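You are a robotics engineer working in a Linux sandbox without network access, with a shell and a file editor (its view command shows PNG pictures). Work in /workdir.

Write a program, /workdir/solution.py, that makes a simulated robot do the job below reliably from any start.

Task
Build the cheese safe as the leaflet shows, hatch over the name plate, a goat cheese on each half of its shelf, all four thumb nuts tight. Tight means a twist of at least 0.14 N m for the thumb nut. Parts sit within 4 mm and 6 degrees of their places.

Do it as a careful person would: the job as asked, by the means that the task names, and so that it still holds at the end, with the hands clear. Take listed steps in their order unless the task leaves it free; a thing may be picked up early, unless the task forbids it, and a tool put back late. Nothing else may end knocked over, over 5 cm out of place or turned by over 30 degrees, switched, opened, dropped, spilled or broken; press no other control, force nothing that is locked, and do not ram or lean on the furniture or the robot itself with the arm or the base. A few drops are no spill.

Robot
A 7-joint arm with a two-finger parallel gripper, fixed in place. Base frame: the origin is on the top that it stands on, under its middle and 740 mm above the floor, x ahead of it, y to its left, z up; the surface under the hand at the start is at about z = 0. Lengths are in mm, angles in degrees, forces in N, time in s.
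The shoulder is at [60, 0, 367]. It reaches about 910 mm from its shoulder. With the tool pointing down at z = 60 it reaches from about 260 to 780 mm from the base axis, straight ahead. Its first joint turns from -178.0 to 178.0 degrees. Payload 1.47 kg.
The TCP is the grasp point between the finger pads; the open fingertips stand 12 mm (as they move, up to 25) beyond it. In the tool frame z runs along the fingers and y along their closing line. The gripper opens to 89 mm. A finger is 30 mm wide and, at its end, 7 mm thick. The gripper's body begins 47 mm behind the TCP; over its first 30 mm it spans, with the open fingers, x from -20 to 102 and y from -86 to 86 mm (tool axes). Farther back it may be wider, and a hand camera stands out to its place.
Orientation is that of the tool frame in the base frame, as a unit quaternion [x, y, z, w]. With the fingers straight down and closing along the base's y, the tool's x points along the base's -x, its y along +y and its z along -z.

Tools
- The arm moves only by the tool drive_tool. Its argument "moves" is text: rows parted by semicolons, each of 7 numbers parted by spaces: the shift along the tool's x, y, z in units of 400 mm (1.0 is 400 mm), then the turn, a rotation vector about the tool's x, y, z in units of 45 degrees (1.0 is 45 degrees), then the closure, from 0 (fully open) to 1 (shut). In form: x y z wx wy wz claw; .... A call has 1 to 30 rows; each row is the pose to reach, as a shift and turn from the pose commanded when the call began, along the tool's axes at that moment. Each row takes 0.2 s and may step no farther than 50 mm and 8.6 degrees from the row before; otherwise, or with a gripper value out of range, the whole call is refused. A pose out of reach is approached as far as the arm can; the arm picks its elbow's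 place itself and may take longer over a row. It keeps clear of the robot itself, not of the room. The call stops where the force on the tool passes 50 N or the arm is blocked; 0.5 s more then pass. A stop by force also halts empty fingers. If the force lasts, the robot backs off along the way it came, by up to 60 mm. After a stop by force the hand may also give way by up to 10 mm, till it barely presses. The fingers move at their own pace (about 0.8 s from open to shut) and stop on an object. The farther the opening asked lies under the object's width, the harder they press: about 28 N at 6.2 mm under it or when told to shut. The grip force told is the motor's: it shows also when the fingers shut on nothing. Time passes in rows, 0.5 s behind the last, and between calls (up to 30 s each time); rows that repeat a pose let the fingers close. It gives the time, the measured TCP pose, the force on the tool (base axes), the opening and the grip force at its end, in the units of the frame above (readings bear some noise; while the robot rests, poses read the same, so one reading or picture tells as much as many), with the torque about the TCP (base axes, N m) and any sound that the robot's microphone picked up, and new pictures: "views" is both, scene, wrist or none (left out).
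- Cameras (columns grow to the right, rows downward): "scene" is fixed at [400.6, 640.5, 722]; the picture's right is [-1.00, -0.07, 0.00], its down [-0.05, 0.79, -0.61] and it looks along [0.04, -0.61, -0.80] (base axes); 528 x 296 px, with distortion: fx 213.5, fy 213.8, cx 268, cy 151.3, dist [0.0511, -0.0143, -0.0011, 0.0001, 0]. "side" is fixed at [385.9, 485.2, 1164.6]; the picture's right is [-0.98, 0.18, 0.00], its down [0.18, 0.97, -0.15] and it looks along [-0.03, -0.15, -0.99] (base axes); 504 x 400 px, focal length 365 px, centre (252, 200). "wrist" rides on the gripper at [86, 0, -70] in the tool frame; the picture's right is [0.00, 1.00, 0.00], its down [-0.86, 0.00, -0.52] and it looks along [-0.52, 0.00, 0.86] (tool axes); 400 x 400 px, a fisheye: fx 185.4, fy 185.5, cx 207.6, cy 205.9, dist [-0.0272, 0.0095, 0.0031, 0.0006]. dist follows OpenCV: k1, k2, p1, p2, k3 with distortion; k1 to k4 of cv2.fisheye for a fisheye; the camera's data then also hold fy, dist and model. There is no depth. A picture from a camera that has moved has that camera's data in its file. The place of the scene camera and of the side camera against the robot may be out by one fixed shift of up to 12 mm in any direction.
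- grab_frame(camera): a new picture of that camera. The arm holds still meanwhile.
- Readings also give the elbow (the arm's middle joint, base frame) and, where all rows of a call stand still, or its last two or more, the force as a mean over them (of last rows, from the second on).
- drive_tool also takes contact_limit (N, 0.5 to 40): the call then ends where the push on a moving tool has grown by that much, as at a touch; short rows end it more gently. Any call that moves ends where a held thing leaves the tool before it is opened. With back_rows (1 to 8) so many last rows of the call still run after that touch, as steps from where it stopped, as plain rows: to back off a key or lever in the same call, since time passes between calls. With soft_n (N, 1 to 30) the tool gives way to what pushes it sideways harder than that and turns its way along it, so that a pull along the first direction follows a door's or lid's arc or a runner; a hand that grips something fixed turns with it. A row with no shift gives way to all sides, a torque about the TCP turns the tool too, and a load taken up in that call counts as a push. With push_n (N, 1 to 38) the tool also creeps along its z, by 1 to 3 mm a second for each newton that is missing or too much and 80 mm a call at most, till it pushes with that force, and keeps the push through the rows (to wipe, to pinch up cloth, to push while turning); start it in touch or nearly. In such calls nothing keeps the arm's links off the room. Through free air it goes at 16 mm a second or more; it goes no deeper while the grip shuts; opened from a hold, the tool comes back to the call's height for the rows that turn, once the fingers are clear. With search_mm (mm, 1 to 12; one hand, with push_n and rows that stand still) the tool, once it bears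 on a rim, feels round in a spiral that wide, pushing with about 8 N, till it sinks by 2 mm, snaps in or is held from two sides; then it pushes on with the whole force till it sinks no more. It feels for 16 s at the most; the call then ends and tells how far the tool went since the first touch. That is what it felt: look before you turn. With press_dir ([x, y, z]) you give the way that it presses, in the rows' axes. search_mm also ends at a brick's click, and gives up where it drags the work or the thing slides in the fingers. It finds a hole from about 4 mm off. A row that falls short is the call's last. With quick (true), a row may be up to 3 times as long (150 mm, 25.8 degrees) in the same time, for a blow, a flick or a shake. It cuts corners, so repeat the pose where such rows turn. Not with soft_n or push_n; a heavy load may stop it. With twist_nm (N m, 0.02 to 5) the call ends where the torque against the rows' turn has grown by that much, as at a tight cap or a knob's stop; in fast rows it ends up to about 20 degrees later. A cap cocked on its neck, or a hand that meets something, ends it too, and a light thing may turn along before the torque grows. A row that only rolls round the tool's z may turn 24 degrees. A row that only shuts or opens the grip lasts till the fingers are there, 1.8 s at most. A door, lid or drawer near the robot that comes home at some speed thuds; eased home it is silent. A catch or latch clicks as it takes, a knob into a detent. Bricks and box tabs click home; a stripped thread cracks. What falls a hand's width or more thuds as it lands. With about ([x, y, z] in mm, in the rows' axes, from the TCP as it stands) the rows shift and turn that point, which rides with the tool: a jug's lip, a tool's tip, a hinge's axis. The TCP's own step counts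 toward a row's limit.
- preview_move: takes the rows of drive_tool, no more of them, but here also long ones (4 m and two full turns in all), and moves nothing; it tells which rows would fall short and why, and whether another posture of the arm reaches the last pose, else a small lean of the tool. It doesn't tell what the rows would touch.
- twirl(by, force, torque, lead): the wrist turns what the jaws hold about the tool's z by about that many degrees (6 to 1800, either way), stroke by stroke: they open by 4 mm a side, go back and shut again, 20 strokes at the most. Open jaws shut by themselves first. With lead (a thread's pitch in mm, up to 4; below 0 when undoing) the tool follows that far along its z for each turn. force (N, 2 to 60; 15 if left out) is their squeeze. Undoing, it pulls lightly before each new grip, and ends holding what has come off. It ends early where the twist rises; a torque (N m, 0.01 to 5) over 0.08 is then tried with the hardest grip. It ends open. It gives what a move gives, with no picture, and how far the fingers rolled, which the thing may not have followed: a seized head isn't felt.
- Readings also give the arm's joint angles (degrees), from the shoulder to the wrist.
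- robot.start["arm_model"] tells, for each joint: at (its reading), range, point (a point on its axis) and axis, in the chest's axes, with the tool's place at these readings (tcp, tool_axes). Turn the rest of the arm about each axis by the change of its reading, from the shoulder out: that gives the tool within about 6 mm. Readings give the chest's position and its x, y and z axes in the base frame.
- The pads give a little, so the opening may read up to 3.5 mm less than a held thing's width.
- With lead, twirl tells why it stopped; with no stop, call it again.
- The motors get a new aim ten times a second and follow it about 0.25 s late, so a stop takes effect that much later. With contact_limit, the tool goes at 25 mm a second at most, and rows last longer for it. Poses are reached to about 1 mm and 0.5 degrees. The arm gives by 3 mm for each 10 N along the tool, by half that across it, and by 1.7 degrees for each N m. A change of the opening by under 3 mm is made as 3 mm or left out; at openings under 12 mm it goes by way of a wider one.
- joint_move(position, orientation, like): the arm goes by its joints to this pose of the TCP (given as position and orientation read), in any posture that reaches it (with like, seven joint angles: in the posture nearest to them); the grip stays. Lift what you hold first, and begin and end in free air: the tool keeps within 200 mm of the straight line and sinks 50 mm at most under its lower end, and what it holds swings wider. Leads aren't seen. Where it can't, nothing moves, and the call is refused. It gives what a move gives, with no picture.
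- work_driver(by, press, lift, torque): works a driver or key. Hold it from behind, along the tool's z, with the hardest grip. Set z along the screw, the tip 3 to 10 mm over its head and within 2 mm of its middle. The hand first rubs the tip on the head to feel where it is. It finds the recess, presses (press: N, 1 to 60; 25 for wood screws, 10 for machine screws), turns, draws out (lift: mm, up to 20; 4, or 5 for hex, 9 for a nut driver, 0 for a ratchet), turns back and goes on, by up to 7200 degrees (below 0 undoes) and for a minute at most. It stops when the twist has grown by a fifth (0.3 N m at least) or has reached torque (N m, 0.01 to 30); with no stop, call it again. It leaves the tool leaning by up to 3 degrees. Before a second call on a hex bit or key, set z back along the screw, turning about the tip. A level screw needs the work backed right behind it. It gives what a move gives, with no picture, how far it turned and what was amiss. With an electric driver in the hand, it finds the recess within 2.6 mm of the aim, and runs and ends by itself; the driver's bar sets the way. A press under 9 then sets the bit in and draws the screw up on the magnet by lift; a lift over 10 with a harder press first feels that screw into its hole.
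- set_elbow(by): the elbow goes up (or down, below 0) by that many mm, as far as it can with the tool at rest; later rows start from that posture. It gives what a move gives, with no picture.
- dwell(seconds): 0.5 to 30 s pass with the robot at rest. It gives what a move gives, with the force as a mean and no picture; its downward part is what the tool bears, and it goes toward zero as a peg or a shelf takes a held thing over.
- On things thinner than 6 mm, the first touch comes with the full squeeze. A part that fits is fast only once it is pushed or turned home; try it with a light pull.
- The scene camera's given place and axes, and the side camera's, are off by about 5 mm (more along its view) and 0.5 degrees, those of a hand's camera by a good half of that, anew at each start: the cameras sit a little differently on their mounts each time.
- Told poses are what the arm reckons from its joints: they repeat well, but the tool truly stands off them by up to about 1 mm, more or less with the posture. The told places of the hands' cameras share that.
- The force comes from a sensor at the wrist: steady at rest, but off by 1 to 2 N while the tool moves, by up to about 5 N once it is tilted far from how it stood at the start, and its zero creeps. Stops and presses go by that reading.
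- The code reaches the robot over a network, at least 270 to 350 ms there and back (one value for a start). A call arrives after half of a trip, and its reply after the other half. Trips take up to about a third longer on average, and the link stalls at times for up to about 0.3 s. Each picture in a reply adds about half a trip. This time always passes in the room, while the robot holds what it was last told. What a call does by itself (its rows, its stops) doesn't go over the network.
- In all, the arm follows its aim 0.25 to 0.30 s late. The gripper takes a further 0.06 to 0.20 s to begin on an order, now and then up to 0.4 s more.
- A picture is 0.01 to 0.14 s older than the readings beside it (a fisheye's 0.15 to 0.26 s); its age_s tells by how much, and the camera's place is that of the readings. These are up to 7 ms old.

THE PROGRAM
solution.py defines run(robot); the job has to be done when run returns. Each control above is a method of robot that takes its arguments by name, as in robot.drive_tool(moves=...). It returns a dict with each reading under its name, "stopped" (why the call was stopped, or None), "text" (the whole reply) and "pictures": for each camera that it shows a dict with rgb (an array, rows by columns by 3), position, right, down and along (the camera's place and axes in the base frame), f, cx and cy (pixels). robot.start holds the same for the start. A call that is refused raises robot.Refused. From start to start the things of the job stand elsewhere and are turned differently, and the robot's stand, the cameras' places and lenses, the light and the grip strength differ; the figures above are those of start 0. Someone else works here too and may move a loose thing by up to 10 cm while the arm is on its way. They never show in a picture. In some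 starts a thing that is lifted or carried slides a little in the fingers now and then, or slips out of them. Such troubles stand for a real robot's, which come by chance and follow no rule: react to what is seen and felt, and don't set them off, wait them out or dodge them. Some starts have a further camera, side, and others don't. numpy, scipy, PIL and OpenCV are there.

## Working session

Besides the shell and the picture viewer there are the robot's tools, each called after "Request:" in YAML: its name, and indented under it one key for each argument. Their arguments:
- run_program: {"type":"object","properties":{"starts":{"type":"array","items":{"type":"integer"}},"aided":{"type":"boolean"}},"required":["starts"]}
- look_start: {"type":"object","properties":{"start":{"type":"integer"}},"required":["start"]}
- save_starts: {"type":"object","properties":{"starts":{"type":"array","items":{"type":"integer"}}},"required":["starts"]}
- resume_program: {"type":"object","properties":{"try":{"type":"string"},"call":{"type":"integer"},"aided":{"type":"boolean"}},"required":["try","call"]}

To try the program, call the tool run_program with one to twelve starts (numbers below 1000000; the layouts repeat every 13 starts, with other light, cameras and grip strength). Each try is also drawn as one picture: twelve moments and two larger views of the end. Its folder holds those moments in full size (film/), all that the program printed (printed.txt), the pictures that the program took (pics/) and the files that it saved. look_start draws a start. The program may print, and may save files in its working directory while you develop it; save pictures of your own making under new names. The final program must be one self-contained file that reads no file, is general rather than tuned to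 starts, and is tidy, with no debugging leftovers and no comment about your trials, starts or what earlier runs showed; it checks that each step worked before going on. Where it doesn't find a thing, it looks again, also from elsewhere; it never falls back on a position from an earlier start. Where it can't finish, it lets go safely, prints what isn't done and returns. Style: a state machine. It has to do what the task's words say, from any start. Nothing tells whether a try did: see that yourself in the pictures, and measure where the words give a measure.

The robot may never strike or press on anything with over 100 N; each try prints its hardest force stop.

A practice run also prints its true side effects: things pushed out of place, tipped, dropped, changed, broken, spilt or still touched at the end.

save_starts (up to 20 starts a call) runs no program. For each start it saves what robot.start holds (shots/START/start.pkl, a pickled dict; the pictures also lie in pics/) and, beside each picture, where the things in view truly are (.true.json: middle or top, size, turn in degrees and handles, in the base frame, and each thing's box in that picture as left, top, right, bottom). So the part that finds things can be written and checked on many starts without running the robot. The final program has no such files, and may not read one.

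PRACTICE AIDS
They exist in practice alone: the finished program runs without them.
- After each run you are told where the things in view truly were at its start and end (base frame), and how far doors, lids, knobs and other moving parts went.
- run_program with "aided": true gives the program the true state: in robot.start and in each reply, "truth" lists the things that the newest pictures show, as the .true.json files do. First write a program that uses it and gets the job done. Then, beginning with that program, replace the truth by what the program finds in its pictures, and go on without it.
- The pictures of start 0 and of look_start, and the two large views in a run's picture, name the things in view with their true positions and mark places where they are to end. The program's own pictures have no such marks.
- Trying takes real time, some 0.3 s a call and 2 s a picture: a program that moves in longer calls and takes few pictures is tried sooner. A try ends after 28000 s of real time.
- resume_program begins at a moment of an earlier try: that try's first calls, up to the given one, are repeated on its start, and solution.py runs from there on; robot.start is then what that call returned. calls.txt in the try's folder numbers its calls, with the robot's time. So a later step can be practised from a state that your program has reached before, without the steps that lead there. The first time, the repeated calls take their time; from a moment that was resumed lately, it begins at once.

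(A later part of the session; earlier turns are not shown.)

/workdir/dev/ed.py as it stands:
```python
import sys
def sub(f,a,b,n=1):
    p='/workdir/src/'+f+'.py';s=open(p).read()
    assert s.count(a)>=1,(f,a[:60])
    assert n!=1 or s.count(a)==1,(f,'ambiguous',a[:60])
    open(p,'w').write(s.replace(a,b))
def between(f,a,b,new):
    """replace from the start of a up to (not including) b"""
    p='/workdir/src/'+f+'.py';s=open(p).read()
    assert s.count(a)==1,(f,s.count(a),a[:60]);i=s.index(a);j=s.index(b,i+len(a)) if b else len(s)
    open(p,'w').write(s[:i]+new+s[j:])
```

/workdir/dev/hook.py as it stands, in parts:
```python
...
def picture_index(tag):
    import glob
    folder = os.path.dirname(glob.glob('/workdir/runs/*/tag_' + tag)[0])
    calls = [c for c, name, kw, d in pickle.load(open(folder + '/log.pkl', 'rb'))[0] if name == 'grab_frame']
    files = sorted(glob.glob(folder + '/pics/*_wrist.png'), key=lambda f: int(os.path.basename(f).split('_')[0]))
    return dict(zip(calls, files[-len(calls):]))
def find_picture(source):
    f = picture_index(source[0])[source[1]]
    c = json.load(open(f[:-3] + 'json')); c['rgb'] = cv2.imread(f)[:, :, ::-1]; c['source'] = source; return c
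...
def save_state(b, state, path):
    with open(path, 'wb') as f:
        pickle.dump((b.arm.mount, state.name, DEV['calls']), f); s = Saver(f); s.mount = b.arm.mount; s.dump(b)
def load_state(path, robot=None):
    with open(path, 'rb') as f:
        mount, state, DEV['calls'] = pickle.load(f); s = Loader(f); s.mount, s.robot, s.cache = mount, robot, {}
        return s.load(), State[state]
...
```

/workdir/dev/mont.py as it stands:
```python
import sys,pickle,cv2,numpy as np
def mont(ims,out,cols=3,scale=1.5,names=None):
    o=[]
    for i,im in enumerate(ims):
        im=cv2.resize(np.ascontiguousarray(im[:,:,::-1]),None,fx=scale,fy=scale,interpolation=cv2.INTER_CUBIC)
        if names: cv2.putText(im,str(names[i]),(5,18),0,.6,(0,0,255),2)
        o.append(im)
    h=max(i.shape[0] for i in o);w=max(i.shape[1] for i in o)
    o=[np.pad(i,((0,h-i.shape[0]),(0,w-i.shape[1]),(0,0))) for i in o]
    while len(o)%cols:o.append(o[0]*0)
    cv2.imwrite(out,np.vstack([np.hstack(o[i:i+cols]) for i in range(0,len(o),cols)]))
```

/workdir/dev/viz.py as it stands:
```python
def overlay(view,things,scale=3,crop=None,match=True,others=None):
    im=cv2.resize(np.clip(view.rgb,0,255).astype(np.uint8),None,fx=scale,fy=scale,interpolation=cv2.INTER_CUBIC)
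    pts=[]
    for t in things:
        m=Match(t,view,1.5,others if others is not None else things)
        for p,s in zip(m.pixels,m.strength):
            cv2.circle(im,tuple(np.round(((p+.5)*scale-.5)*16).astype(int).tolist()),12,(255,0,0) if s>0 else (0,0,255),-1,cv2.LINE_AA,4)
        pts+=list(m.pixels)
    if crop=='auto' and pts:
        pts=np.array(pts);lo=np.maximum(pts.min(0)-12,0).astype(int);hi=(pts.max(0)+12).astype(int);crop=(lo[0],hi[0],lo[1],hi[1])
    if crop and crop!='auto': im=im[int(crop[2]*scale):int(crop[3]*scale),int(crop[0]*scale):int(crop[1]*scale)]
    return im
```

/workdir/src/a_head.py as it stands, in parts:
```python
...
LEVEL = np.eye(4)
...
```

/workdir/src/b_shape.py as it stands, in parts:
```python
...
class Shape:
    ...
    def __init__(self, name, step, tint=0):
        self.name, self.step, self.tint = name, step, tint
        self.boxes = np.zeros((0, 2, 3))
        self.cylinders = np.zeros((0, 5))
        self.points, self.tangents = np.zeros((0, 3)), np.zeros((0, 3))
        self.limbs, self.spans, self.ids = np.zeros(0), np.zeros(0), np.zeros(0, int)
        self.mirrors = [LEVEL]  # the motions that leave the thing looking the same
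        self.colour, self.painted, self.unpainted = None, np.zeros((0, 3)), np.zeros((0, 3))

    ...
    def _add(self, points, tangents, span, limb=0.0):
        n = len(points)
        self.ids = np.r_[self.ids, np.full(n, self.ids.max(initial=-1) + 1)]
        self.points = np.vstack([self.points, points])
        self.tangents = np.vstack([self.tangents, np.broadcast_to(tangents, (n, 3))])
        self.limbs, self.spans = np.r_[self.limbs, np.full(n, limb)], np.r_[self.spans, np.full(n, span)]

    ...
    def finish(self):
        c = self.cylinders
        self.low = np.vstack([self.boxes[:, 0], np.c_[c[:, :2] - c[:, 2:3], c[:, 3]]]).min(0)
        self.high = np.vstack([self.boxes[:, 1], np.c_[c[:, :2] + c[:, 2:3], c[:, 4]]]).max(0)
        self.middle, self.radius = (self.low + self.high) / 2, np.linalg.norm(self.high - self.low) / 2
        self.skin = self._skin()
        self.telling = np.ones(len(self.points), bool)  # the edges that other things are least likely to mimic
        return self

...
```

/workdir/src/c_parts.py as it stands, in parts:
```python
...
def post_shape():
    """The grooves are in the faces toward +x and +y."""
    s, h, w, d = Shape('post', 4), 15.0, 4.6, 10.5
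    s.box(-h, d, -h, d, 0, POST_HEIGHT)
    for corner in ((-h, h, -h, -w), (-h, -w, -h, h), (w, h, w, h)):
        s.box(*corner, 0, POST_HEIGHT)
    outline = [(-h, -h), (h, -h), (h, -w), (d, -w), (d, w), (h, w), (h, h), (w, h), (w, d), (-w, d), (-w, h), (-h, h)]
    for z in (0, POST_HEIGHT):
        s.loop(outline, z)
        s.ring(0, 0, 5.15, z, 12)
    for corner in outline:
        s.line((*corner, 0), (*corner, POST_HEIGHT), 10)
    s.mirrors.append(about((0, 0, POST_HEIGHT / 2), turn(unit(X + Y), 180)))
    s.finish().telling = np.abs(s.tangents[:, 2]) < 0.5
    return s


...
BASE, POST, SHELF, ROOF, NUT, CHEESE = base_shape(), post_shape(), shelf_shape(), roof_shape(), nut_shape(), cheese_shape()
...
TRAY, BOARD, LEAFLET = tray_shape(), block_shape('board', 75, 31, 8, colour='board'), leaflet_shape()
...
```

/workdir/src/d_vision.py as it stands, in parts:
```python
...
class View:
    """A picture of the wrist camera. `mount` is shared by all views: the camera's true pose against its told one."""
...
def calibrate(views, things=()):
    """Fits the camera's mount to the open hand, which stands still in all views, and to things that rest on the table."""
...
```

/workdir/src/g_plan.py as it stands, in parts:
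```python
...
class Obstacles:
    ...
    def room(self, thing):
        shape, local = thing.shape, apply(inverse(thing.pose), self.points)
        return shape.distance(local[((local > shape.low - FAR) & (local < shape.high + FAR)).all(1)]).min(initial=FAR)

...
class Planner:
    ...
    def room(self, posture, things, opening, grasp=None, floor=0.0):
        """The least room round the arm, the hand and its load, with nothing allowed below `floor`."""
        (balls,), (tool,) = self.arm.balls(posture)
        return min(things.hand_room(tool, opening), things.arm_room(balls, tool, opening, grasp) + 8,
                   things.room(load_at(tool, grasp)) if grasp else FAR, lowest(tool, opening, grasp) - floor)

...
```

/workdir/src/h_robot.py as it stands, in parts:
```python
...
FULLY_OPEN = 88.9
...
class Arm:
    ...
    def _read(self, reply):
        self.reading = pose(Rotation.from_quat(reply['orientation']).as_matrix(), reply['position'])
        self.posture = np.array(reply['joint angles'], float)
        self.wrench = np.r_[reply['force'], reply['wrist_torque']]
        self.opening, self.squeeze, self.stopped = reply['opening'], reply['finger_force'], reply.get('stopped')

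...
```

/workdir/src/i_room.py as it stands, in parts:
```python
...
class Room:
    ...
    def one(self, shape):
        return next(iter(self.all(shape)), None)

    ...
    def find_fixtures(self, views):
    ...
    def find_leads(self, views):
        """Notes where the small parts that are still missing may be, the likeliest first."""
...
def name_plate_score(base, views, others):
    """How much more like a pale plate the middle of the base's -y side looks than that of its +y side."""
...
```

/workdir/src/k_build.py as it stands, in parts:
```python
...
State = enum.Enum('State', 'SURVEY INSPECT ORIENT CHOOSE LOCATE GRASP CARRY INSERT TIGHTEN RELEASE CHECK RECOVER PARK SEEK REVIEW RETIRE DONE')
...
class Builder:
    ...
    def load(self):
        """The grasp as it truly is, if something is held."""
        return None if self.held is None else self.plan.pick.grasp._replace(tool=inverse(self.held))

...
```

Request:
run_program:
  starts: [26,27,28,29,30,31,32,33,34,35,36,37]
  aided: true

```text
start 26: the program ran to its end; ended at 78 s after 61 calls; force stops 0; side effects: none; picture: runs/022_start26/film.png
truly, at the start (base frame, mm): slate base middle [360.0, 185.0, 92.0], turned 180.0 degrees; grooved post middle [346.0, 392.0, 73.0], turned -169.0 degrees; grooved post middle [209.0, 74.0, 73.0], turned 161.0 degrees; grooved post middle [-153.0, 259.0, 73.0], turned -137.0 degrees; grooved post middle [212.0, -10.0, 73.0], turned 5.0 degrees; short screen middle [170.0, 370.0, 39.0], turned -92.0 degrees; short screen middle [130.0, 371.0, 39.0], turned -92.0 degrees; short screen middle [90.0, 372.0, 39.0], turned -92.0 degrees; short screen middle [51.0, 374.0, 39.0], turned -92.0 degrees; long screen middle [11.0,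 375.0, 39.0], turned -92.0 degrees; long screen middle [-29.0, 376.0, 39.0], turned -92.0 degrees; sliding hatch middle [-69.0, 377.0, 93.0], turned -92.0 degrees; divided shelf middle [785.0, 423.0, 17.0], turned -23.0 degrees; goat cheese middle [468.0, 357.0, 15.0], turned 100.0 degrees; goat cheese middle [441.0, 471.0, 19.0], turned -164.0 degrees; notched roof middle [612.0, 185.0, 22.0], turned -174.0 degrees
truly, at the end (base frame, mm): slate base middle [360.0, 185.0, 92.0], turned 180.0 degrees; grooved post middle [346.0, 392.0, 73.0], turned -169.0 degrees; grooved post middle [209.0, 74.0, 73.0], turned 161.0 degrees; grooved post middle [-153.0, 259.0, 73.0], turned -137.0 degrees; grooved post middle [212.0, -10.0, 73.0], turned 5.0 degrees; short screen middle [170.0, 370.0, 39.0], turned -92.0 degrees; short screen middle [130.0, 371.0, 39.0], turned -92.0 degrees; short screen middle [90.0, 372.0, 39.0], turned -92.0 degrees; short screen middle [51.0, 374.0, 39.0], turned -92.0 degrees; long screen middle [11.0, 375.0, 39.0], turned -92.0 degrees; long screen middle [-29.0, 376.0, 39.0], turned -92.0 degrees; sliding hatch middle [-69.0, 377.0, 93.0], turned -92.0 degrees; divided shelf middle [785.0, 423.0, 17.0], turned -23.0 degrees; goat cheese middle [468.0, 357.0, 15.0], turned 100.0 degrees; goat cheese middle [441.0, 471.0, 19.0], turned -164.0 degrees; notched roof middle [612.0, 185.0, 22.0], turned -174.0 degrees
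                                                                                ^^^^^^^^^^^^^
AttributeError: 'Shape' object has no attribute 'telling'
 208 MB

start 27: the program ran to its end; ended at 78 s after 61 calls; force stops 0; side effects: none; picture: runs/022_start27/film.png
truly, at the start (base frame, mm): slate base middle [292.0, -54.0, 92.0], turned 48.0 degrees; grooved post middle [240.0, 55.0, 15.0], turned -43.0 degrees; grooved post middle [-84.0, 315.0, 15.0], turned -175.0 degrees; grooved post middle [42.0, 298.0, 15.0], turned 106.0 degrees; grooved post middle [207.0, 431.0, 73.0], turned -83.0 degrees; short screen middle [394.0, 190.0, 39.0], turned -135.0 degrees; short screen middle [366.0, 218.0, 39.0], turned -135.0 degrees; short screen middle [338.0, 246.0, 39.0], turned -135.0 degrees; short screen middle [310.0, 275.0, 39.0], turned -135.0 degrees; long screen middle [282.0, 303.0, 39.0], turned -135.0 degrees; long screen middle [254.0, 332.0, 39.0], turned -135.0 degrees; sliding hatch middle [225.0, 360.0, 93.0], turned -135.0 degrees; divided shelf middle [747.0, -123.0, 17.0], turned 137.0 degrees; goat cheese middle [564.0, 7.0, 20.0], turned 104.0 degrees; goat cheese middle [499.0, 125.0, 19.0], turned -22.0 degrees; notched roof middle [568.0, -188.0, 22.0], turned 135.0 degrees
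truly, at the end (base frame, mm): slate base middle [292.0, -54.0, 92.0], turned 48.0 degrees; grooved post middle [240.0, 55.0, 15.0], turned -43.0 degrees; grooved post middle [-84.0, 315.0, 15.0], turned -175.0 degrees; grooved post middle [42.0, 298.0, 15.0], turned 106.0 degrees; grooved post middle [207.0, 431.0, 73.0], turned -83.0 degrees; short screen middle [394.0, 190.0, 39.0], turned -135.0 degrees; short screen middle [366.0, 218.0, 39.0], turned -135.0 degrees; short screen middle [338.0, 246.0, 39.0], turned -135.0 degrees; short screen middle [310.0, 275.0, 39.0], turned -135.0 degrees; long screen middle [282.0, 303.0, 39.0], turned -135.0 degrees; long screen middle [254.0, 332.0, 39.0], turned -135.0 degrees; sliding hatch middle [225.0, 360.0, 93.0], turned -135.0 degrees; divided shelf middle [747.0, -123.0, 17.0], turned 137.0 degrees; goat cheese middle [564.0, 7.0, 20.0], turned 104.0 degrees; goat cheese middle [499.0, 125.0, 19.0], turned -22.0 degrees; notched roof middle [568.0, -188.0, 22.0], turned 135.0 degrees
                                                                                ^^^^^^^^^^^^^
AttributeError: 'Shape' object has no attribute 'telling'
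 208 MB

start 28: the program ran to its end; ended at 80 s after 61 calls; force stops 0; side effects: none; picture: runs/022_start28/film.png
truly, at the start (base frame, mm): slate base middle [428.0, -19.0, 92.0], turned 135.0 degrees; grooved post middle [523.0, 100.0, 73.0], turned -20.0 degrees; grooved post middle [529.0, 237.0, 73.0], turned 19.0 degrees; grooved post middle [508.0, 308.0, 73.0], turned -36.0 degrees; grooved post middle [246.0, 483.0, 73.0], turned 3.0 degrees; short screen middle [410.0, 226.0, 39.0], turned -135.0 degrees; short screen middle [382.0, 255.0, 39.0], turned -135.0 degrees; short screen middle [353.0, 283.0, 39.0], turned -135.0 degrees; short screen middle [325.0, 311.0, 39.0], turned -135.0 degrees; long screen middle [297.0, 339.0, 39.0], turned -135.0 degrees; long screen middle [269.0, 368.0, 39.0], turned -135.0 degrees; sliding hatch middle [240.0, 396.0, 93.0], turned -135.0 degrees; divided shelf middle [797.0, -116.0, 17.0], turned 134.0 degrees; goat cheese middle [665.0, -50.0, 15.0], turned 51.0 degrees; goat cheese middle [737.0, 50.0, 21.0], turned -15.0 degrees; notched roof middle [613.0, -244.0, 22.0], turned 161.0 degrees
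truly, at the end (base frame, mm): slate base middle [428.0, -19.0, 92.0], turned 135.0 degrees; grooved post middle [523.0, 100.0, 73.0], turned -20.0 degrees; grooved post middle [529.0, 237.0, 73.0], turned 19.0 degrees; grooved post middle [508.0, 308.0, 73.0], turned -36.0 degrees; grooved post middle [246.0, 483.0, 73.0], turned 3.0 degrees; short screen middle [410.0, 226.0, 39.0], turned -135.0 degrees; short screen middle [382.0, 255.0, 39.0], turned -135.0 degrees; short screen middle [353.0, 283.0, 39.0], turned -135.0 degrees; short screen middle [325.0, 311.0, 39.0], turned -135.0 degrees; long screen middle [297.0, 339.0, 39.0], turned -135.0 degrees; long screen middle [269.0, 368.0, 39.0], turned -135.0 degrees; sliding hatch middle [240.0, 396.0, 93.0], turned -135.0 degrees; divided shelf middle [797.0, -116.0, 17.0], turned 134.0 degrees; goat cheese middle [665.0, -50.0, 15.0], turned 51.0 degrees; goat cheese middle [737.0, 50.0, 21.0], turned -15.0 degrees; notched roof middle [613.0, -244.0, 22.0], turned 161.0 degrees
                                                                                ^^^^^^^^^^^^^
AttributeError: 'Shape' object has no attribute 'telling'
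 209 MB

start 29: the program ran to its end; ended at 81 s after 61 calls; force stops 0; side effects: none; picture: runs/022_start29/film.png
truly, at the start (base frame, mm): slate base middle [317.0, -39.0, 92.0], turned -136.0 degrees; grooved post middle [424.0, -125.0, 73.0], turned 42.0 degrees; grooved post middle [24.0, 322.0, 15.0], turned 67.0 degrees; grooved post middle [179.0, 239.0, 79.0], turned -48.0 degrees; grooved post middle [162.0, 527.0, 73.0], turned 112.0 degrees; short screen middle [369.0, 276.0, 39.0], turned -139.0 degrees; short screen middle [343.0, 307.0, 39.0], turned -139.0 degrees; short screen middle [317.0, 337.0, 39.0], turned -139.0 degrees; short screen middle [291.0, 367.0, 39.0], turned -139.0 degrees; long screen middle [265.0, 398.0, 39.0], turned -139.0 degrees; long screen middle [239.0, 428.0, 39.0], turned -139.0 degrees; sliding hatch middle [213.0, 459.0, 93.0], turned -139.0 degrees; divided shelf middle [777.0, -57.0, 17.0], turned 136.0 degrees; goat cheese middle [672.0, 91.0, 23.0], turned 22.0 degrees; goat cheese middle [552.0, 151.0, 19.0], turned -115.0 degrees; notched roof middle [580.0, -210.0, 22.0], turned 135.0 degrees
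truly, at the end (base frame, mm): slate base middle [317.0, -39.0, 92.0], turned -136.0 degrees; grooved post middle [424.0, -125.0, 73.0], turned 42.0 degrees; grooved post middle [24.0, 322.0, 15.0], turned 67.0 degrees; grooved post middle [179.0, 239.0, 79.0], turned -48.0 degrees; grooved post middle [162.0, 527.0, 73.0], turned 112.0 degrees; short screen middle [369.0, 276.0, 39.0], turned -139.0 degrees; short screen middle [343.0, 307.0, 39.0], turned -139.0 degrees; short screen middle [317.0, 337.0, 39.0], turned -139.0 degrees; short screen middle [291.0, 367.0, 39.0], turned -139.0 degrees; long screen middle [265.0, 398.0, 39.0], turned -139.0 degrees; long screen middle [239.0, 428.0, 39.0], turned -139.0 degrees; sliding hatch middle [213.0, 459.0, 93.0], turned -139.0 degrees; divided shelf middle [777.0, -57.0, 17.0], turned 136.0 degrees; goat cheese middle [672.0, 91.0, 23.0], turned 22.0 degrees; goat cheese middle [552.0, 151.0, 19.0], turned -115.0 degrees; notched roof middle [580.0, -210.0, 22.0], turned 135.0 degrees
                                                                                ^^^^^^^^^^^^^
AttributeError: 'Shape' object has no attribute 'telling'
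 208 MB

start 30: the program ran to its end; ended at 78 s after 60 calls; force stops 0; side effects: none; picture: runs/022_start30/film.png
truly, at the start (base frame, mm): slate base middle [458.0, 196.0, 92.0], turned 173.0 degrees; grooved post middle [-83.0, 254.0, 73.0], turned 89.0 degrees; grooved post middle [366.0, 51.0, 73.0], turned -147.0 degrees; grooved post middle [272.0, 78.0, 73.0], turned -159.0 degrees; grooved post middle [179.0, 77.0, 73.0], turned -80.0 degrees; short screen middle [278.0, 339.0, 39.0], turned -97.0 degrees; short screen middle [238.0, 344.0, 39.0], turned -97.0 degrees; short screen middle [199.0, 349.0, 39.0], turned -97.0 degrees; short screen middle [159.0, 354.0, 39.0], turned -97.0 degrees; long screen middle [119.0, 360.0, 39.0], turned -97.0 degrees; long screen middle [80.0, 365.0, 39.0], turned -97.0 degrees; sliding hatch middle [40.0, 370.0, 93.0], turned -97.0 degrees; divided shelf middle [801.0, 373.0, 17.0], turned -174.0 degrees; goat cheese middle [656.0, 464.0, 19.0], turned -3.0 degrees; goat cheese middle [402.0, 395.0, 15.0], turned 126.0 degrees; notched roof middle [708.0, 202.0, 22.0], turned -178.0 degrees
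truly, at the end (base frame, mm): slate base middle [458.0, 196.0, 92.0], turned 173.0 degrees; grooved post middle [-83.0, 254.0, 73.0], turned 89.0 degrees; grooved post middle [366.0, 51.0, 73.0], turned -147.0 degrees; grooved post middle [272.0, 78.0, 73.0], turned -159.0 degrees; grooved post middle [179.0, 77.0, 73.0], turned -80.0 degrees; short screen middle [278.0, 339.0, 39.0], turned -97.0 degrees; short screen middle [238.0, 344.0, 39.0], turned -97.0 degrees; short screen middle [199.0, 349.0, 39.0], turned -97.0 degrees; short screen middle [159.0, 354.0, 39.0], turned -97.0 degrees; long screen middle [119.0, 360.0, 39.0], turned -97.0 degrees; long screen middle [80.0, 365.0, 39.0], turned -97.0 degrees; sliding hatch middle [40.0, 370.0, 93.0], turned -97.0 degrees; divided shelf middle [801.0, 373.0, 17.0], turned -174.0 degrees; goat cheese middle [656.0, 464.0, 19.0], turned -3.0 degrees; goat cheese middle [402.0, 395.0, 15.0], turned 126.0 degrees; notched roof middle [708.0, 202.0, 22.0], turned -178.0 degrees
                                                                                ^^^^^^^^^^^^^
AttributeError: 'Shape' object has no attribute 'telling'
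 208 MB

start 31: the program ran to its end; ended at 81 s after 62 calls; force stops 0; side effects: none; picture: runs/022_start31/film.png
truly, at the start (base frame, mm): slate base middle [235.0, -310.0, 92.0], turned 90.0 degrees; grooved post middle [218.0, 144.0, 15.0], turned 95.0 degrees; grooved post middle [93.0, -188.0, 73.0], turned -114.0 degrees; grooved post middle [189.0, -6.0, 73.0], turned -2.0 degrees; grooved post middle [245.0, 66.0, 79.0], turned -90.0 degrees; short screen middle [395.0, -118.0, 39.0], turned -177.0 degrees; short screen middle [393.0, -78.0, 39.0], turned -177.0 degrees; short screen middle [390.0, -38.0, 39.0], turned -176.0 degrees; short screen middle [388.0, 2.0, 39.0], turned -176.0 degrees; long screen middle [385.0, 41.0, 39.0], turned -176.0 degrees; long screen middle [383.0, 81.0, 39.0], turned -176.0 degrees; sliding hatch middle [381.0, 121.0, 93.0], turned -176.0 degrees; divided shelf middle [447.0, -629.0, 17.0], turned 82.0 degrees; goat cheese middle [491.0, -431.0, 23.0], turned 12.0 degrees; goat cheese middle [491.0, -334.0, 23.0], turned 34.0 degrees; notched roof middle [265.0, -605.0, 22.0], turned 93.0 degrees
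truly, at the end (base frame, mm): slate base middle [235.0, -310.0, 92.0], turned 90.0 degrees; grooved post middle [218.0, 144.0, 15.0], turned 95.0 degrees; grooved post middle [93.0, -188.0, 73.0], turned -114.0 degrees; grooved post middle [189.0, -6.0, 73.0], turned -2.0 degrees; grooved post middle [245.0, 66.0, 79.0], turned -90.0 degrees; short screen middle [395.0, -118.0, 39.0], turned -177.0 degrees; short screen middle [393.0, -78.0, 39.0], turned -177.0 degrees; short screen middle [390.0, -38.0, 39.0], turned -176.0 degrees; short screen middle [388.0, 2.0, 39.0], turned -176.0 degrees; long screen middle [385.0, 41.0, 39.0], turned -176.0 degrees; long screen middle [383.0, 81.0, 39.0], turned -176.0 degrees; sliding hatch middle [381.0, 121.0, 93.0], turned -176.0 degrees; divided shelf middle [447.0, -629.0, 17.0], turned 82.0 degrees; goat cheese middle [491.0, -431.0, 23.0], turned 12.0 degrees; goat cheese middle [491.0, -334.0, 23.0], turned 34.0 degrees; notched roof middle [265.0, -605.0, 22.0], turned 93.0 degrees
                                                                                ^^^^^^^^^^^^^
AttributeError: 'Shape' object has no attribute 'telling'
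 208 MB

start 32: the program ran to its end; ended at 77 s after 61 calls; force stops 0; side effects: none; picture: runs/022_start32/film.png
truly, at the start (base frame, mm): slate base middle [458.0, 1.0, 92.0], turned 140.0 degrees; grooved post middle [296.0, 140.0, 79.0], turned -49.0 degrees; grooved post middle [232.0, 67.0, 15.0], turned 73.0 degrees; grooved post middle [222.0, 225.0, 37.0], turned -139.0 degrees; grooved post middle [116.0, 367.0, 73.0], turned -153.0 degrees; short screen middle [442.0, 246.0, 39.0], turned -130.0 degrees; short screen middle [411.0, 272.0, 39.0], turned -130.0 degrees; short screen middle [381.0, 298.0, 39.0], turned -130.0 degrees; short screen middle [350.0, 324.0, 39.0], turned -130.0 degrees; long screen middle [319.0, 350.0, 39.0], turned -130.0 degrees; long screen middle [290.0, 376.0, 39.0], turned -130.0 degrees; sliding hatch middle [259.0, 401.0, 93.0], turned -130.0 degrees; divided shelf middle [801.0, -123.0, 17.0], turned 135.0 degrees; goat cheese middle [727.0, 4.0, 22.0], turned 14.0 degrees; goat cheese middle [688.0, 103.0, 20.0], turned 149.0 degrees; notched roof middle [632.0, -198.0, 22.0], turned 136.0 degrees
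truly, at the end (base frame, mm): slate base middle [458.0, 1.0, 92.0], turned 140.0 degrees; grooved post middle [296.0, 140.0, 79.0], turned -49.0 degrees; grooved post middle [232.0, 67.0, 15.0], turned 73.0 degrees; grooved post middle [222.0, 225.0, 37.0], turned -139.0 degrees; grooved post middle [116.0, 367.0, 73.0], turned -153.0 degrees; short screen middle [442.0, 246.0, 39.0], turned -130.0 degrees; short screen middle [411.0, 272.0, 39.0], turned -130.0 degrees; short screen middle [381.0, 298.0, 39.0], turned -130.0 degrees; short screen middle [350.0, 324.0, 39.0], turned -130.0 degrees; long screen middle [319.0, 350.0, 39.0], turned -130.0 degrees; long screen middle [290.0, 376.0, 39.0], turned -130.0 degrees; sliding hatch middle [259.0, 401.0, 93.0], turned -130.0 degrees; divided shelf middle [801.0, -123.0, 17.0], turned 135.0 degrees; goat cheese middle [727.0, 4.0, 22.0], turned 14.0 degrees; goat cheese middle [688.0, 103.0, 20.0], turned 149.0 degrees; notched roof middle [632.0, -198.0, 22.0], turned 136.0 degrees
                                                                                ^^^^^^^^^^^^^
AttributeError: 'Shape' object has no attribute 'telling'
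 208 MB

start 33: the program ran to its end; ended at 69 s after 61 calls; force stops 0; side effects: none; picture: runs/022_start33/film.png
truly, at the start (base frame, mm): slate base middle [442.0, -46.0, 92.0], turned 134.0 degrees; grooved post middle [242.0, 100.0, 29.0], turned 45.0 degrees; grooved post middle [278.0, 13.0, 73.0], turned 115.0 degrees; grooved post middle [179.0, 354.0, 15.0], turned -17.0 degrees; grooved post middle [100.0, 296.0, 73.0], turned 136.0 degrees; short screen middle [446.0, 191.0, 39.0], turned -135.0 degrees; short screen middle [417.0, 220.0, 39.0], turned -135.0 degrees; short screen middle [389.0, 248.0, 39.0], turned -135.0 degrees; short screen middle [361.0, 276.0, 39.0], turned -135.0 degrees; long screen middle [333.0, 305.0, 39.0], turned -135.0 degrees; long screen middle [304.0, 333.0, 39.0], turned -135.0 degrees; sliding hatch middle [276.0, 362.0, 93.0], turned -135.0 degrees; divided shelf middle [835.0, -167.0, 17.0], turned 137.0 degrees; goat cheese middle [608.0, -4.0, 15.0], turned 60.0 degrees; goat cheese middle [715.0, 73.0, 21.0], turned 76.0 degrees; notched roof middle [664.0, -282.0, 22.0], turned 145.0 degrees
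truly, at the end (base frame, mm): slate base middle [442.0, -46.0, 92.0], turned 134.0 degrees; grooved post middle [242.0, 100.0, 29.0], turned 45.0 degrees; grooved post middle [278.0, 13.0, 73.0], turned 115.0 degrees; grooved post middle [179.0, 354.0, 15.0], turned -17.0 degrees; grooved post middle [100.0, 296.0, 73.0], turned 136.0 degrees; short screen middle [446.0, 191.0, 39.0], turned -135.0 degrees; short screen middle [417.0, 220.0, 39.0], turned -135.0 degrees; short screen middle [389.0, 248.0, 39.0], turned -135.0 degrees; short screen middle [361.0, 276.0, 39.0], turned -135.0 degrees; long screen middle [333.0, 305.0, 39.0], turned -135.0 degrees; long screen middle [304.0, 333.0, 39.0], turned -135.0 degrees; sliding hatch middle [276.0, 362.0, 93.0], turned -135.0 degrees; divided shelf middle [835.0, -167.0, 17.0], turned 137.0 degrees; goat cheese middle [608.0, -4.0, 15.0], turned 60.0 degrees; goat cheese middle [715.0, 73.0, 21.0], turned 76.0 degrees; notched roof middle [664.0, -282.0, 22.0], turned 145.0 degrees
                                                                                ^^^^^^^^^^^^^
AttributeError: 'Shape' object has no attribute 'telling'
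 208 MB

start 34: the program ran to its end; ended at 76 s after 60 calls; force stops 0; side effects: none; picture: runs/022_start34/film.png
truly, at the start (base frame, mm): slate base middle [364.0, -111.0, 92.0], turned 53.0 degrees; grooved post middle [197.0, 408.0, 73.0], turned 126.0 degrees; grooved post middle [438.0, 49.0, 73.0], turned -132.0 degrees; grooved post middle [507.0, -23.0, 73.0], turned 134.0 degrees; grooved post middle [138.0, 336.0, 73.0], turned 28.0 degrees; short screen middle [445.0, 191.0, 39.0], turned -135.0 degrees; short screen middle [417.0, 219.0, 39.0], turned -135.0 degrees; short screen middle [389.0, 248.0, 39.0], turned -135.0 degrees; short screen middle [361.0, 276.0, 39.0], turned -135.0 degrees; long screen middle [332.0, 304.0, 39.0], turned -135.0 degrees; long screen middle [304.0, 332.0, 39.0], turned -135.0 degrees; sliding hatch middle [276.0, 361.0, 93.0], turned -135.0 degrees; divided shelf middle [849.0, -172.0, 17.0], turned 136.0 degrees; goat cheese middle [634.0, 161.0, 15.0], turned 55.0 degrees; goat cheese middle [698.0, -74.0, 15.0], turned -118.0 degrees; notched roof middle [629.0, -196.0, 22.0], turned 137.0 degrees
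truly, at the end (base frame, mm): slate base middle [364.0, -111.0, 92.0], turned 53.0 degrees; grooved post middle [197.0, 408.0, 73.0], turned 126.0 degrees; grooved post middle [438.0, 49.0, 73.0], turned -132.0 degrees; grooved post middle [507.0, -23.0, 73.0], turned 134.0 degrees; grooved post middle [138.0, 336.0, 73.0], turned 28.0 degrees; short screen middle [445.0, 191.0, 39.0], turned -135.0 degrees; short screen middle [417.0, 219.0, 39.0], turned -135.0 degrees; short screen middle [389.0, 248.0, 39.0], turned -135.0 degrees; short screen middle [361.0, 276.0, 39.0], turned -135.0 degrees; long screen middle [332.0, 304.0, 39.0], turned -135.0 degrees; long screen middle [304.0, 332.0, 39.0], turned -135.0 degrees; sliding hatch middle [276.0, 361.0, 93.0], turned -135.0 degrees; divided shelf middle [849.0, -172.0, 17.0], turned 136.0 degrees; goat cheese middle [634.0, 161.0, 15.0], turned 55.0 degrees; goat cheese middle [698.0, -74.0, 15.0], turned -118.0 degrees; notched roof middle [629.0, -196.0, 22.0], turned 137.0 degrees
                                                                                ^^^^^^^^^^^^^
AttributeError: 'Shape' object has no attribute 'telling'
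 208 MB

start 35: the program ran to its end; ended at 74 s after 62 calls; force stops 0; side effects: none; picture: runs/022_start35/film.png
truly, at the start (base frame, mm): slate base middle [285.0, -360.0, 92.0], turned 90.0 degrees; grooved post middle [116.0, -268.0, 73.0], turned 100.0 degrees; grooved post middle [285.0, 109.0, 73.0], turned 98.0 degrees; grooved post middle [88.0, -200.0, 73.0], turned 150.0 degrees; grooved post middle [287.0, 30.0, 79.0], turned -90.0 degrees; short screen middle [430.0, -208.0, 39.0], turned -180.0 degrees; short screen middle [430.0, -168.0, 39.0], turned -180.0 degrees; short screen middle [430.0, -128.0, 39.0], turned -180.0 degrees; short screen middle [430.0, -88.0, 39.0], turned -180.0 degrees; long screen middle [430.0, -48.0, 39.0], turned -180.0 degrees; long screen middle [430.0, -8.0, 39.0], turned -180.0 degrees; sliding hatch middle [429.0, 32.0, 93.0], turned -180.0 degrees; divided shelf middle [493.0, -709.0, 17.0], turned 108.0 degrees; goat cheese middle [535.0, -480.0, 23.0], turned -122.0 degrees; goat cheese middle [521.0, -354.0, 15.0], turned 5.0 degrees; notched roof middle [310.0, -630.0, 22.0], turned 90.0 degrees
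truly, at the end (base frame, mm): slate base middle [285.0, -360.0, 92.0], turned 90.0 degrees; grooved post middle [116.0, -268.0, 73.0], turned 100.0 degrees; grooved post middle [285.0, 109.0, 73.0], turned 98.0 degrees; grooved post middle [88.0, -200.0, 73.0], turned 150.0 degrees; grooved post middle [287.0, 30.0, 79.0], turned -90.0 degrees; short screen middle [430.0, -208.0, 39.0], turned -180.0 degrees; short screen middle [430.0, -168.0, 39.0], turned -180.0 degrees; short screen middle [430.0, -128.0, 39.0], turned -180.0 degrees; short screen middle [430.0, -88.0, 39.0], turned -180.0 degrees; long screen middle [430.0, -48.0, 39.0], turned -180.0 degrees; long screen middle [430.0, -8.0, 39.0], turned -180.0 degrees; sliding hatch middle [429.0, 32.0, 93.0], turned -180.0 degrees; divided shelf middle [493.0, -709.0, 17.0], turned 108.0 degrees; goat cheese middle [535.0, -480.0, 23.0], turned -122.0 degrees; goat cheese middle [521.0, -354.0, 15.0], turned 5.0 degrees; notched roof middle [310.0, -630.0, 22.0], turned 90.0 degrees
                                                                                ^^^^^^^^^^^^^
AttributeError: 'Shape' object has no attribute 'telling'
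 208 MB

start 36: the program ran to its end; ended at 74 s after 60 calls; force stops 0; side effects: none; picture: runs/022_start36/film.png
truly, at the start (base frame, mm): slate base middle [430.0, 63.0, 92.0], turned 88.0 degrees; grooved post middle [348.0, 360.0, 73.0], turned -160.0 degrees; grooved post middle [489.0, 273.0, 73.0], turned 135.0 degrees; grooved post middle [426.0, 234.0, 73.0], turned -20.0 degrees; grooved post middle [340.0, 292.0, 73.0], turned -55.0 degrees; short screen middle [265.0, 337.0, 39.0], turned -90.0 degrees; short screen middle [225.0, 336.0, 39.0], turned -90.0 degrees; short screen middle [185.0, 336.0, 39.0], turned -90.0 degrees; short screen middle [145.0, 336.0, 39.0], turned -90.0 degrees; long screen middle [105.0, 335.0, 39.0], turned -90.0 degrees; long screen middle [65.0, 335.0, 39.0], turned -90.0 degrees; sliding hatch middle [25.0, 335.0, 93.0], turned -90.0 degrees; divided shelf middle [799.0, 397.0, 17.0], turned -175.0 degrees; goat cheese middle [414.0, 388.0, 15.0], turned 72.0 degrees; goat cheese middle [566.0, 326.0, 15.0], turned 24.0 degrees; notched roof middle [740.0, 201.0, 22.0], turned 176.0 degrees
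truly, at the end (base frame, mm): slate base middle [430.0, 63.0, 92.0], turned 88.0 degrees; grooved post middle [348.0, 360.0, 73.0], turned -160.0 degrees; grooved post middle [489.0, 273.0, 73.0], turned 135.0 degrees; grooved post middle [426.0, 234.0, 73.0], turned -20.0 degrees; grooved post middle [340.0, 292.0, 73.0], turned -55.0 degrees; short screen middle [265.0, 337.0, 39.0], turned -90.0 degrees; short screen middle [225.0, 336.0, 39.0], turned -90.0 degrees; short screen middle [185.0, 336.0, 39.0], turned -90.0 degrees; short screen middle [145.0, 336.0, 39.0], turned -90.0 degrees; long screen middle [105.0, 335.0, 39.0], turned -90.0 degrees; long screen middle [65.0, 335.0, 39.0], turned -90.0 degrees; sliding hatch middle [25.0, 335.0, 93.0], turned -90.0 degrees; divided shelf middle [799.0, 397.0, 17.0], turned -175.0 degrees; goat cheese middle [414.0, 388.0, 15.0], turned 72.0 degrees; goat cheese middle [566.0, 326.0, 15.0], turned 24.0 degrees; notched roof middle [740.0, 201.0, 22.0], turned 176.0 degrees
                                                                                ^^^^^^^^^^^^^
AttributeError: 'Shape' object has no attribute 'telling'
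 208 MB

start 37: the program ran to its end; ended at 75 s after 61 calls; force stops 0; side effects: none; picture: runs/022_start37/film.png
truly, at the start (base frame, mm): slate base middle [411.0, -65.0, 92.0], turned -133.0 degrees; grooved post middle [138.0, 311.0, 73.0], turned 18.0 degrees; grooved post middle [267.0, 5.0, 73.0], turned 61.0 degrees; grooved post middle [463.0, 353.0, 73.0], turned 89.0 degrees; grooved post middle [157.0, 387.0, 73.0], turned 37.0 degrees; short screen middle [445.0, 191.0, 39.0], turned -135.0 degrees; short screen middle [417.0, 219.0, 39.0], turned -135.0 degrees; short screen middle [389.0, 248.0, 39.0], turned -135.0 degrees; short screen middle [361.0, 276.0, 39.0], turned -135.0 degrees; long screen middle [332.0, 304.0, 39.0], turned -135.0 degrees; long screen middle [304.0, 332.0, 39.0], turned -135.0 degrees; sliding hatch middle [276.0, 361.0, 93.0], turned -135.0 degrees; divided shelf middle [828.0, -206.0, 17.0], turned 141.0 degrees; goat cheese middle [720.0, -60.0, 20.0], turned -20.0 degrees; goat cheese middle [649.0, 7.0, 19.0], turned -124.0 degrees; notched roof middle [654.0, -297.0, 22.0], turned 137.0 degrees
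truly, at the end (base frame, mm): slate base middle [411.0, -65.0, 92.0], turned -133.0 degrees; grooved post middle [138.0, 311.0, 73.0], turned 18.0 degrees; grooved post middle [267.0, 5.0, 73.0], turned 61.0 degrees; grooved post middle [463.0, 353.0, 73.0], turned 89.0 degrees; grooved post middle [157.0, 387.0, 73.0], turned 37.0 degrees; short screen middle [445.0, 191.0, 39.0], turned -135.0 degrees; short screen middle [417.0, 219.0, 39.0], turned -135.0 degrees; short screen middle [389.0, 248.0, 39.0], turned -135.0 degrees; short screen middle [361.0, 276.0, 39.0], turned -135.0 degrees; long screen middle [332.0, 304.0, 39.0], turned -135.0 degrees; long screen middle [304.0, 332.0, 39.0], turned -135.0 degrees; sliding hatch middle [276.0, 361.0, 93.0], turned -135.0 degrees; divided shelf middle [828.0, -206.0, 17.0], turned 141.0 degrees; goat cheese middle [720.0, -60.0, 20.0], turned -20.0 degrees; goat cheese middle [649.0, 7.0, 19.0], turned -124.0 degrees; notched roof middle [654.0, -297.0, 22.0], turned 137.0 degrees
                                                                                ^^^^^^^^^^^^^
AttributeError: 'Shape' object has no attribute 'telling'
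 208 MB
```

```bash
cd /workdir; cat > /tmp/e.py <<'E'
exec(open('/workdir/dev/ed.py').read())
sub('b_shape',"""        self.telling = np.ones(len(self.points), bool)  # the edges that other things are least likely to mimic
""","")
sub('b_shape',"""        self.mirrors = [LEVEL]  #""","""        self.telling = np.zeros(0, bool)  # the edge points that other things are least likely to mimic
        self.mirrors = [LEVEL]  #""")
sub('b_shape',"""        self.points = np.vstack([self.points, points])
""","""        self.points, self.telling = np.vstack([self.points, points]), np.r_[self.telling, np.ones(n, bool)]
""")
sub('c_parts',"""    s.finish().telling = np.abs(s.tangents[:, 2]) < 0.5
    return s
""","""    s.telling = np.abs(s.tangents[:, 2]) < 0.5
    return s.finish()
""")
E
python /tmp/e.py; cat /tmp/mem.log | tail -12
cat > dev/replay.py <<'E'
# offline: run the survey on the recorded replies of a run; saves the state after it to dev/sv/<layout>.pkl
exec(open('/workdir/dev/common.py').read())
class Replay:
    class Refused(Exception): pass
    def __init__(s,run):
        n=int(run.split('start')[1]); s.start=pickle.load(open('/workdir/shots/%d/start.pkl'%(n%13),'rb'))
        s.L=pickle.load(open('/workdir/runs/%s/log.pkl'%run,'rb'))[0]; s.tag=glob.glob('/workdir/runs/%s/tag_*'%run)[0].split('tag_')[1]
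def survey_state(run):
    r=Replay(run); b=load_state('/workdir/runs/%s/st/0_SURVEY.pkl'%run,r)[0]
    op=pickle.load(open('/workdir/runs/%s/log.pkl'%run,'rb'))[1]; I=sorted(picture_index(r.tag))
    n=next((i+1 for i in range(len(I)-1) if i>20 and I[i+1]-I[i]>3),len(I))
    V=[View(find_picture((r.tag,c)),op[c],b.arm.mount) for c in I[:n]]
    calibrate(V); b.room.find_fixtures(V)
    calibrate(V,[t for t in b.room.things if t.shape in (BASE,ROOF,SHELF,TRAY)])
    b.room.find_leads(V); b.views=V; b.surveys=1
    b.arm._read([d for c,nm,kw,d in r.L if c<=I[n-1] and isinstance(d,dict) and 'position' in d][-1]); b.arm.tool=V[-1].tool; b.arm.asked=FULLY_OPEN
    return b
if __name__=='__main__' and len(sys.argv)>1:
    os.makedirs('/workdir/dev/sv',exist_ok=True)
    for run in sys.argv[1:]:
        print('==',run); b=survey_state(run); name_plate_score(b.room.one(BASE),b.views,b.room.things)
        save_state(b,State.INSPECT,'/workdir/dev/sv/%d.pkl'%(int(run.split('start')[1])%13))
E
export OMP_NUM_THREADS=1 OPENBLAS_NUM_THREADS=1
(python dev/replay.py 022_start{26,27,28,29,30,31} > /tmp/a.txt 2>&1 &) ; python dev/replay.py 022_start{32,33,34,35,36,37} > /tmp/b.txt 2>&1; sleep 20; cat /tmp/a.txt /tmp/b.txt | grep -v fixture | cut -c1-190
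```

```text
Mem:            3984         308        3731          13         137        3676
 12:40:56 up  4:55,  0 users,  load average: 0.00, 0.07, 0.05
Mem:            3984         304        3739          13         130        3680
 12:41:26 up  4:56,  0 users,  load average: 0.00, 0.06, 0.04
Mem:            3984         334        3694          13         157        3649
 12:41:56 up  4:56,  0 users,  load average: 0.00, 0.05, 0.04
Mem:            3984         334        3695          13         157        3650
 12:42:26 up  4:57,  0 users,  load average: 0.00, 0.05, 0.04
Mem:            3984         301        3744          13         125        3683
 12:42:56 up  4:57,  0 users,  load average: 0.00, 0.04, 0.03
Mem:            3984         294        3758          13         110        3689
 12:43:26 up  4:58,  0 users,  load average: 0.00, 0.03, 0.03
== 022_start26
  [0] leads post ((1.69 (-154 258 73)) (1.46 (345 392 73)) (1.4 (212 -11 74)) (1.19 (203 378 12)) (1.17 (977 115 23)) (1.14 (-167 277 73)) (1.12 (112 264 13)) (1.11 (489 194 11)))
  [0] leads cheese ((0.25 (463 360 19)) (0.17 (436 470 19)) (0.06 (1003 497 19)) (0.06 (113 917 19)) (0.06 (-152 740 19)) (0.06 (-132 757 19)))
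  [0] leads nut ((0.32 (571 335 10)) (0.24 (301 482 10)) (0.2 (416 340 10)) (0.18 (288 420 10)) (0.11 (978 -395 10)) (0.06 (61 -403 10)) (0.06 (456 -395 10)) (0.04 (406 -395 10)))
  [0] facing (0 0.46)
== 022_start27
  [0] leads post ((2.05 (241 55 15)) (1.86 (-85 316 15)) (1.62 (41 298 14)) (1.6 (269 84 15)) (1.58 (207 432 73)) (1.36 (-54 320 17)) (1.21 (270 84 17)) (1.1 (419 166 14)))
  [0] leads cheese ((0.4 (499 130 19)) (0.34 (564 8 19)) (0.09 (1004 -240 19)) (0.08 (1019 523 19)) (0.06 (154 653 19)) (0.04 (931 163 19)))
  [0] leads nut ((0.37 (684 0 10)) (0.36 (414 53 10)) (0.32 (469 13 10)) (0.18 (169 10 10)) (0.15 (761 -487 10)) (0.08 (91 -482 10)) (0.08 (-114 -182 10)) (0.06 (-114 -482 10)))
  [0] facing (0.3 0.05)
== 022_start28
  [0] leads post ((1.8 (509 309 73)) (1.74 (523 102 73)) (1.73 (246 485 73)) (1.67 (530 239 73)) (1.44 (296 187 9)) (1.24 (262 221 10)) (1.18 (421 191 11)) (1.16 (428 362 13)))
  [0] leads cheese ((0.5 (661 -52 19)) (0.39 (733 48 19)) (0.1 (888 668 19)) (0.06 (741 498 19)) (0.06 (231 673 19)) (0.05 (1108 581 19)))
  [0] leads nut ((0.33 (613 16 10)) (0.3 (576 158 10)) (0.3 (448 136 10)) (0.25 (586 223 10)) (0.12 (798 -529 10)) (0.07 (-87 -164 10)) (0.05 (-87 -524 10)) (0.05 (-14 -529 10)))
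  [0] facing (0.36 0.01)
== 022_start29
  [0] leads post ((1.88 (23 321 15)) (1.8 (161 526 72)) (1.64 (178 238 79)) (1.58 (424 -126 72)) (1.3 (53 326 13)) (1.25 (56 312 14)) (1.22 (401 259 13)) (1.22 (373 236 13)))
  [0] leads cheese ((0.42 (546 150 19)) (0.35 (666 93 23)) (0.08 (1091 473 19)) (0.07 (1096 455 19)) (0.06 (1076 525 19)) (0.06 (1091 513 19)))
  [0] leads nut ((0.28 (461 270 10)) (0.24 (196 55 10)) (0.24 (501 23 10)) (0.21 (391 125 10)) (0.12 (774 -477 10)) (0.06 (-44 -492 10)) (0.06 (-126 -490 10)) (0.06 (-121 -130 10)))
  [0] facing (0.02 0.49)
== 022_start30
  [0] leads post ((1.71 (-84 253 73)) (1.51 (365 50 73)) (1.5 (271 77 73)) (1.38 (179 76 74)) (1.27 (210 238 9)) (1.2 (229 239 10)) (1.17 (305 295 13)) (1.13 (312 347 11)))
  [0] leads cheese ((0.35 (398 395 19)) (0.24 (648 465 19)) (0.12 (1068 -145 19)) (0.05 (-235 475 19)) (0.05 (933 -23 19)) (0.04 (268 682 19)))
  [0] leads nut ((0.35 (480 385 10)) (0.35 (653 317 10)) (0.31 (413 460 10)) (0.31 (473 330 10)) (0.14 (1078 75 10)) (0.13 (1078 50 10)) (0.13 (1078 152 10)) (0.12 (1078 5 10)))
  [0] facing (0.42 0.04)
== 022_start31
  [0] leads post ((1.62 (245 66 79)) (1.61 (188 -6 73)) (1.54 (218 144 15)) (1.49 (92 -187 73)) (1.33 (216 112 16)) (1.25 (-290 -617 13)) (1.21 (-285 -635 14)) (1.19 (287 -78 7)))
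  [0] leads cheese ((0.47 (489 -329 19)) (0.41 (489 -424 19)) (0.06 (474 388 19)) (0.05 (774 -539 19)) (0.05 (699 -609 19)) (0.04 (504 393 19)))
  [0] leads nut ((0.34 (459 -244 10)) (0.31 (381 -252 10)) (0.29 (516 -27 10)) (0.26 (349 -199 10)) (0.06 (-309 -427 10)) (0.04 (-304 -387 10)) (0.04 (-309 -357 10)) (0.04 (-309 -324 10)))
  [0] facing (0.53 0.02)
== 022_start32
  [0] leads post ((1.81 (233 65 15)) (1.77 (223 225 37)) (1.65 (116 366 73)) (1.62 (296 139 79)) (1.29 (248 203 37)) (1.23 (230 285 26)) (1.21 (337 193 34)) (1.2 (337 193 13)))
  [0] leads cheese ((0.45 (721 7 19)) (0.41 (681 102 19)) (0.09 (896 650 19)) (0.08 (884 665 19)) (0.05 (231 665 19)) (0.04 (414 667 19)))
  [0] leads nut ((0.31 (509 165 10)) (0.25 (604 197 10)) (0.25 (236 -8 10)) (0.23 (561 70 10)) (0.08 (161 -468 10)) (0.07 (-51 -178 10)) (0.05 (-56 -470 10)) (0.04 (-14 -473 10)))
  [0] facing (0.3 0.01)
== 022_start33
  [0] leads post ((1.86 (180 355 14)) (1.68 (100 297 72)) (1.67 (242 101 29)) (1.57 (278 14 73)) (1.27 (330 157 19)) (1.26 (277 211 15)) (1.2 (254 234 13)) (1.18 (290 198 15)))
  [0] leads cheese ((0.39 (605 0 19)) (0.33 (712 78 19)) (0.07 (920 635 19)) (0.05 (1145 463 19)) (0.04 (1145 563 19)) (0.04 (1130 550 19)))
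  [0] leads nut ((0.37 (630 160 10)) (0.37 (675 -75 10)) (0.33 (522 55 10)) (0.3 (487 113 10)) (0.14 (857 -530 10)) (0.12 (825 -565 10)) (0.09 (-53 -197 10)) (0.06 (-53 -557 10)))
  [0] facing (0.4 0)
== 022_start34
  [0] leads post ((1.76 (196 409 72)) (1.68 (137 336 72)) (1.63 (506 -22 73)) (1.54 (438 49 73)) (1.33 (320 161 16)) (1.22 (270 215 14)) (1.21 (253 232 13)) (1.19 (283 201 15)))
  [0] leads cheese ((0.47 (693 -73 19)) (0.44 (630 162 19)) (0.09 (1105 529 19)) (0.08 (1120 529 19)) (0.05 (1120 -206 19)) (0.05 (750 472 19)))
  [0] leads nut ((0.32 (500 154 10)) (0.29 (528 107 10)) (0.23 (555 -68 10)) (0.21 (703 112 10)) (0.09 (193 -488 10)) (0.08 (-12 -213 10)) (0.06 (-12 -493 10)) (0.04 (153 -486 10)))
  [0] facing (0.23 0.03)
== 022_start35
  [0] leads post ((1.64 (286 31 78)) (1.54 (285 109 72)) (1.22 (277 -731 15)) (1.21 (-239 -679 15)) (1.17 (-239 -658 15)) (1.12 (-240 -713 31)) (1.09 (413 -720 16)) (1.09 (321 -79 20)))
  [0] leads cheese ((0.46 (517 -350 19)) (0.37 (535 -475 23)) (0.08 (572 -978 19)) (0.04 (545 305 19)) (0.04 (87 -980 19)) (0.04 (117 -980 19)))
  [0] leads nut ((0.29 (455 -338 10)) (0.28 (515 -290 10)) (0.21 (402 -480 10)) (0.19 (407 -338 10)) (0.12 (-143 -980 10)) (0.12 (-120 -980 10)) (0.11 (-205 -980 10)) (0.11 (-95 -980 10)))
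  [0] facing (0.45 -0.01)
== 022_start36
  [0] leads post ((1.61 (490 272 72)) (1.57 (341 291 72)) (1.55 (427 233 72)) (1.51 (349 359 72)) (1.28 (769 -341 16)) (1.23 (809 -344 11)) (1.22 (694 -403 14)) (1.2 (695 -419 17)))
  [0] leads cheese ((0.49 (564 324 19)) (0.45 (414 386 19)) (0.07 (-149 519 19)) (0.06 (-239 471 19)) (0.04 (704 651 19)) (0.04 (-241 701 19)))
  [0] leads nut ((0.38 (286 101 10)) (0.35 (336 459 10)) (0.31 (236 464 10)) (0.28 (591 139 10)) (0.16 (1076 149 10)) (0.15 (1076 91 10)) (0.14 (1076 61 10)) (0.13 (1076 -341 10)))
  [0] facing (0 -0)
== 022_start37
  [0] leads post ((1.78 (463 354 73)) (1.72 (157 388 72)) (1.63 (138 312 72)) (1.58 (267 5 73)) (1.26 (320 166 12)) (1.23 (273 207 7)) (1.16 (284 200 14)) (1.15 (255 232 14)))
  [0] leads cheese ((0.46 (643 9 19)) (0.45 (713 -56 19)) (0.11 (918 629 19)) (0.09 (178 576 19)) (0.06 (1141 544 19)) (0.05 (-44 541 19)))
  [0] leads nut ((0.35 (548 76 10)) (0.34 (588 -126 10)) (0.32 (621 151 10)) (0.28 (471 129 10)) (0.17 (821 -574 10)) (0.08 (-52 -199 10)) (0.06 (16 -574 10)) (0.05 (-57 -571 10)))
  [0] facing (0.01 0.52)
```

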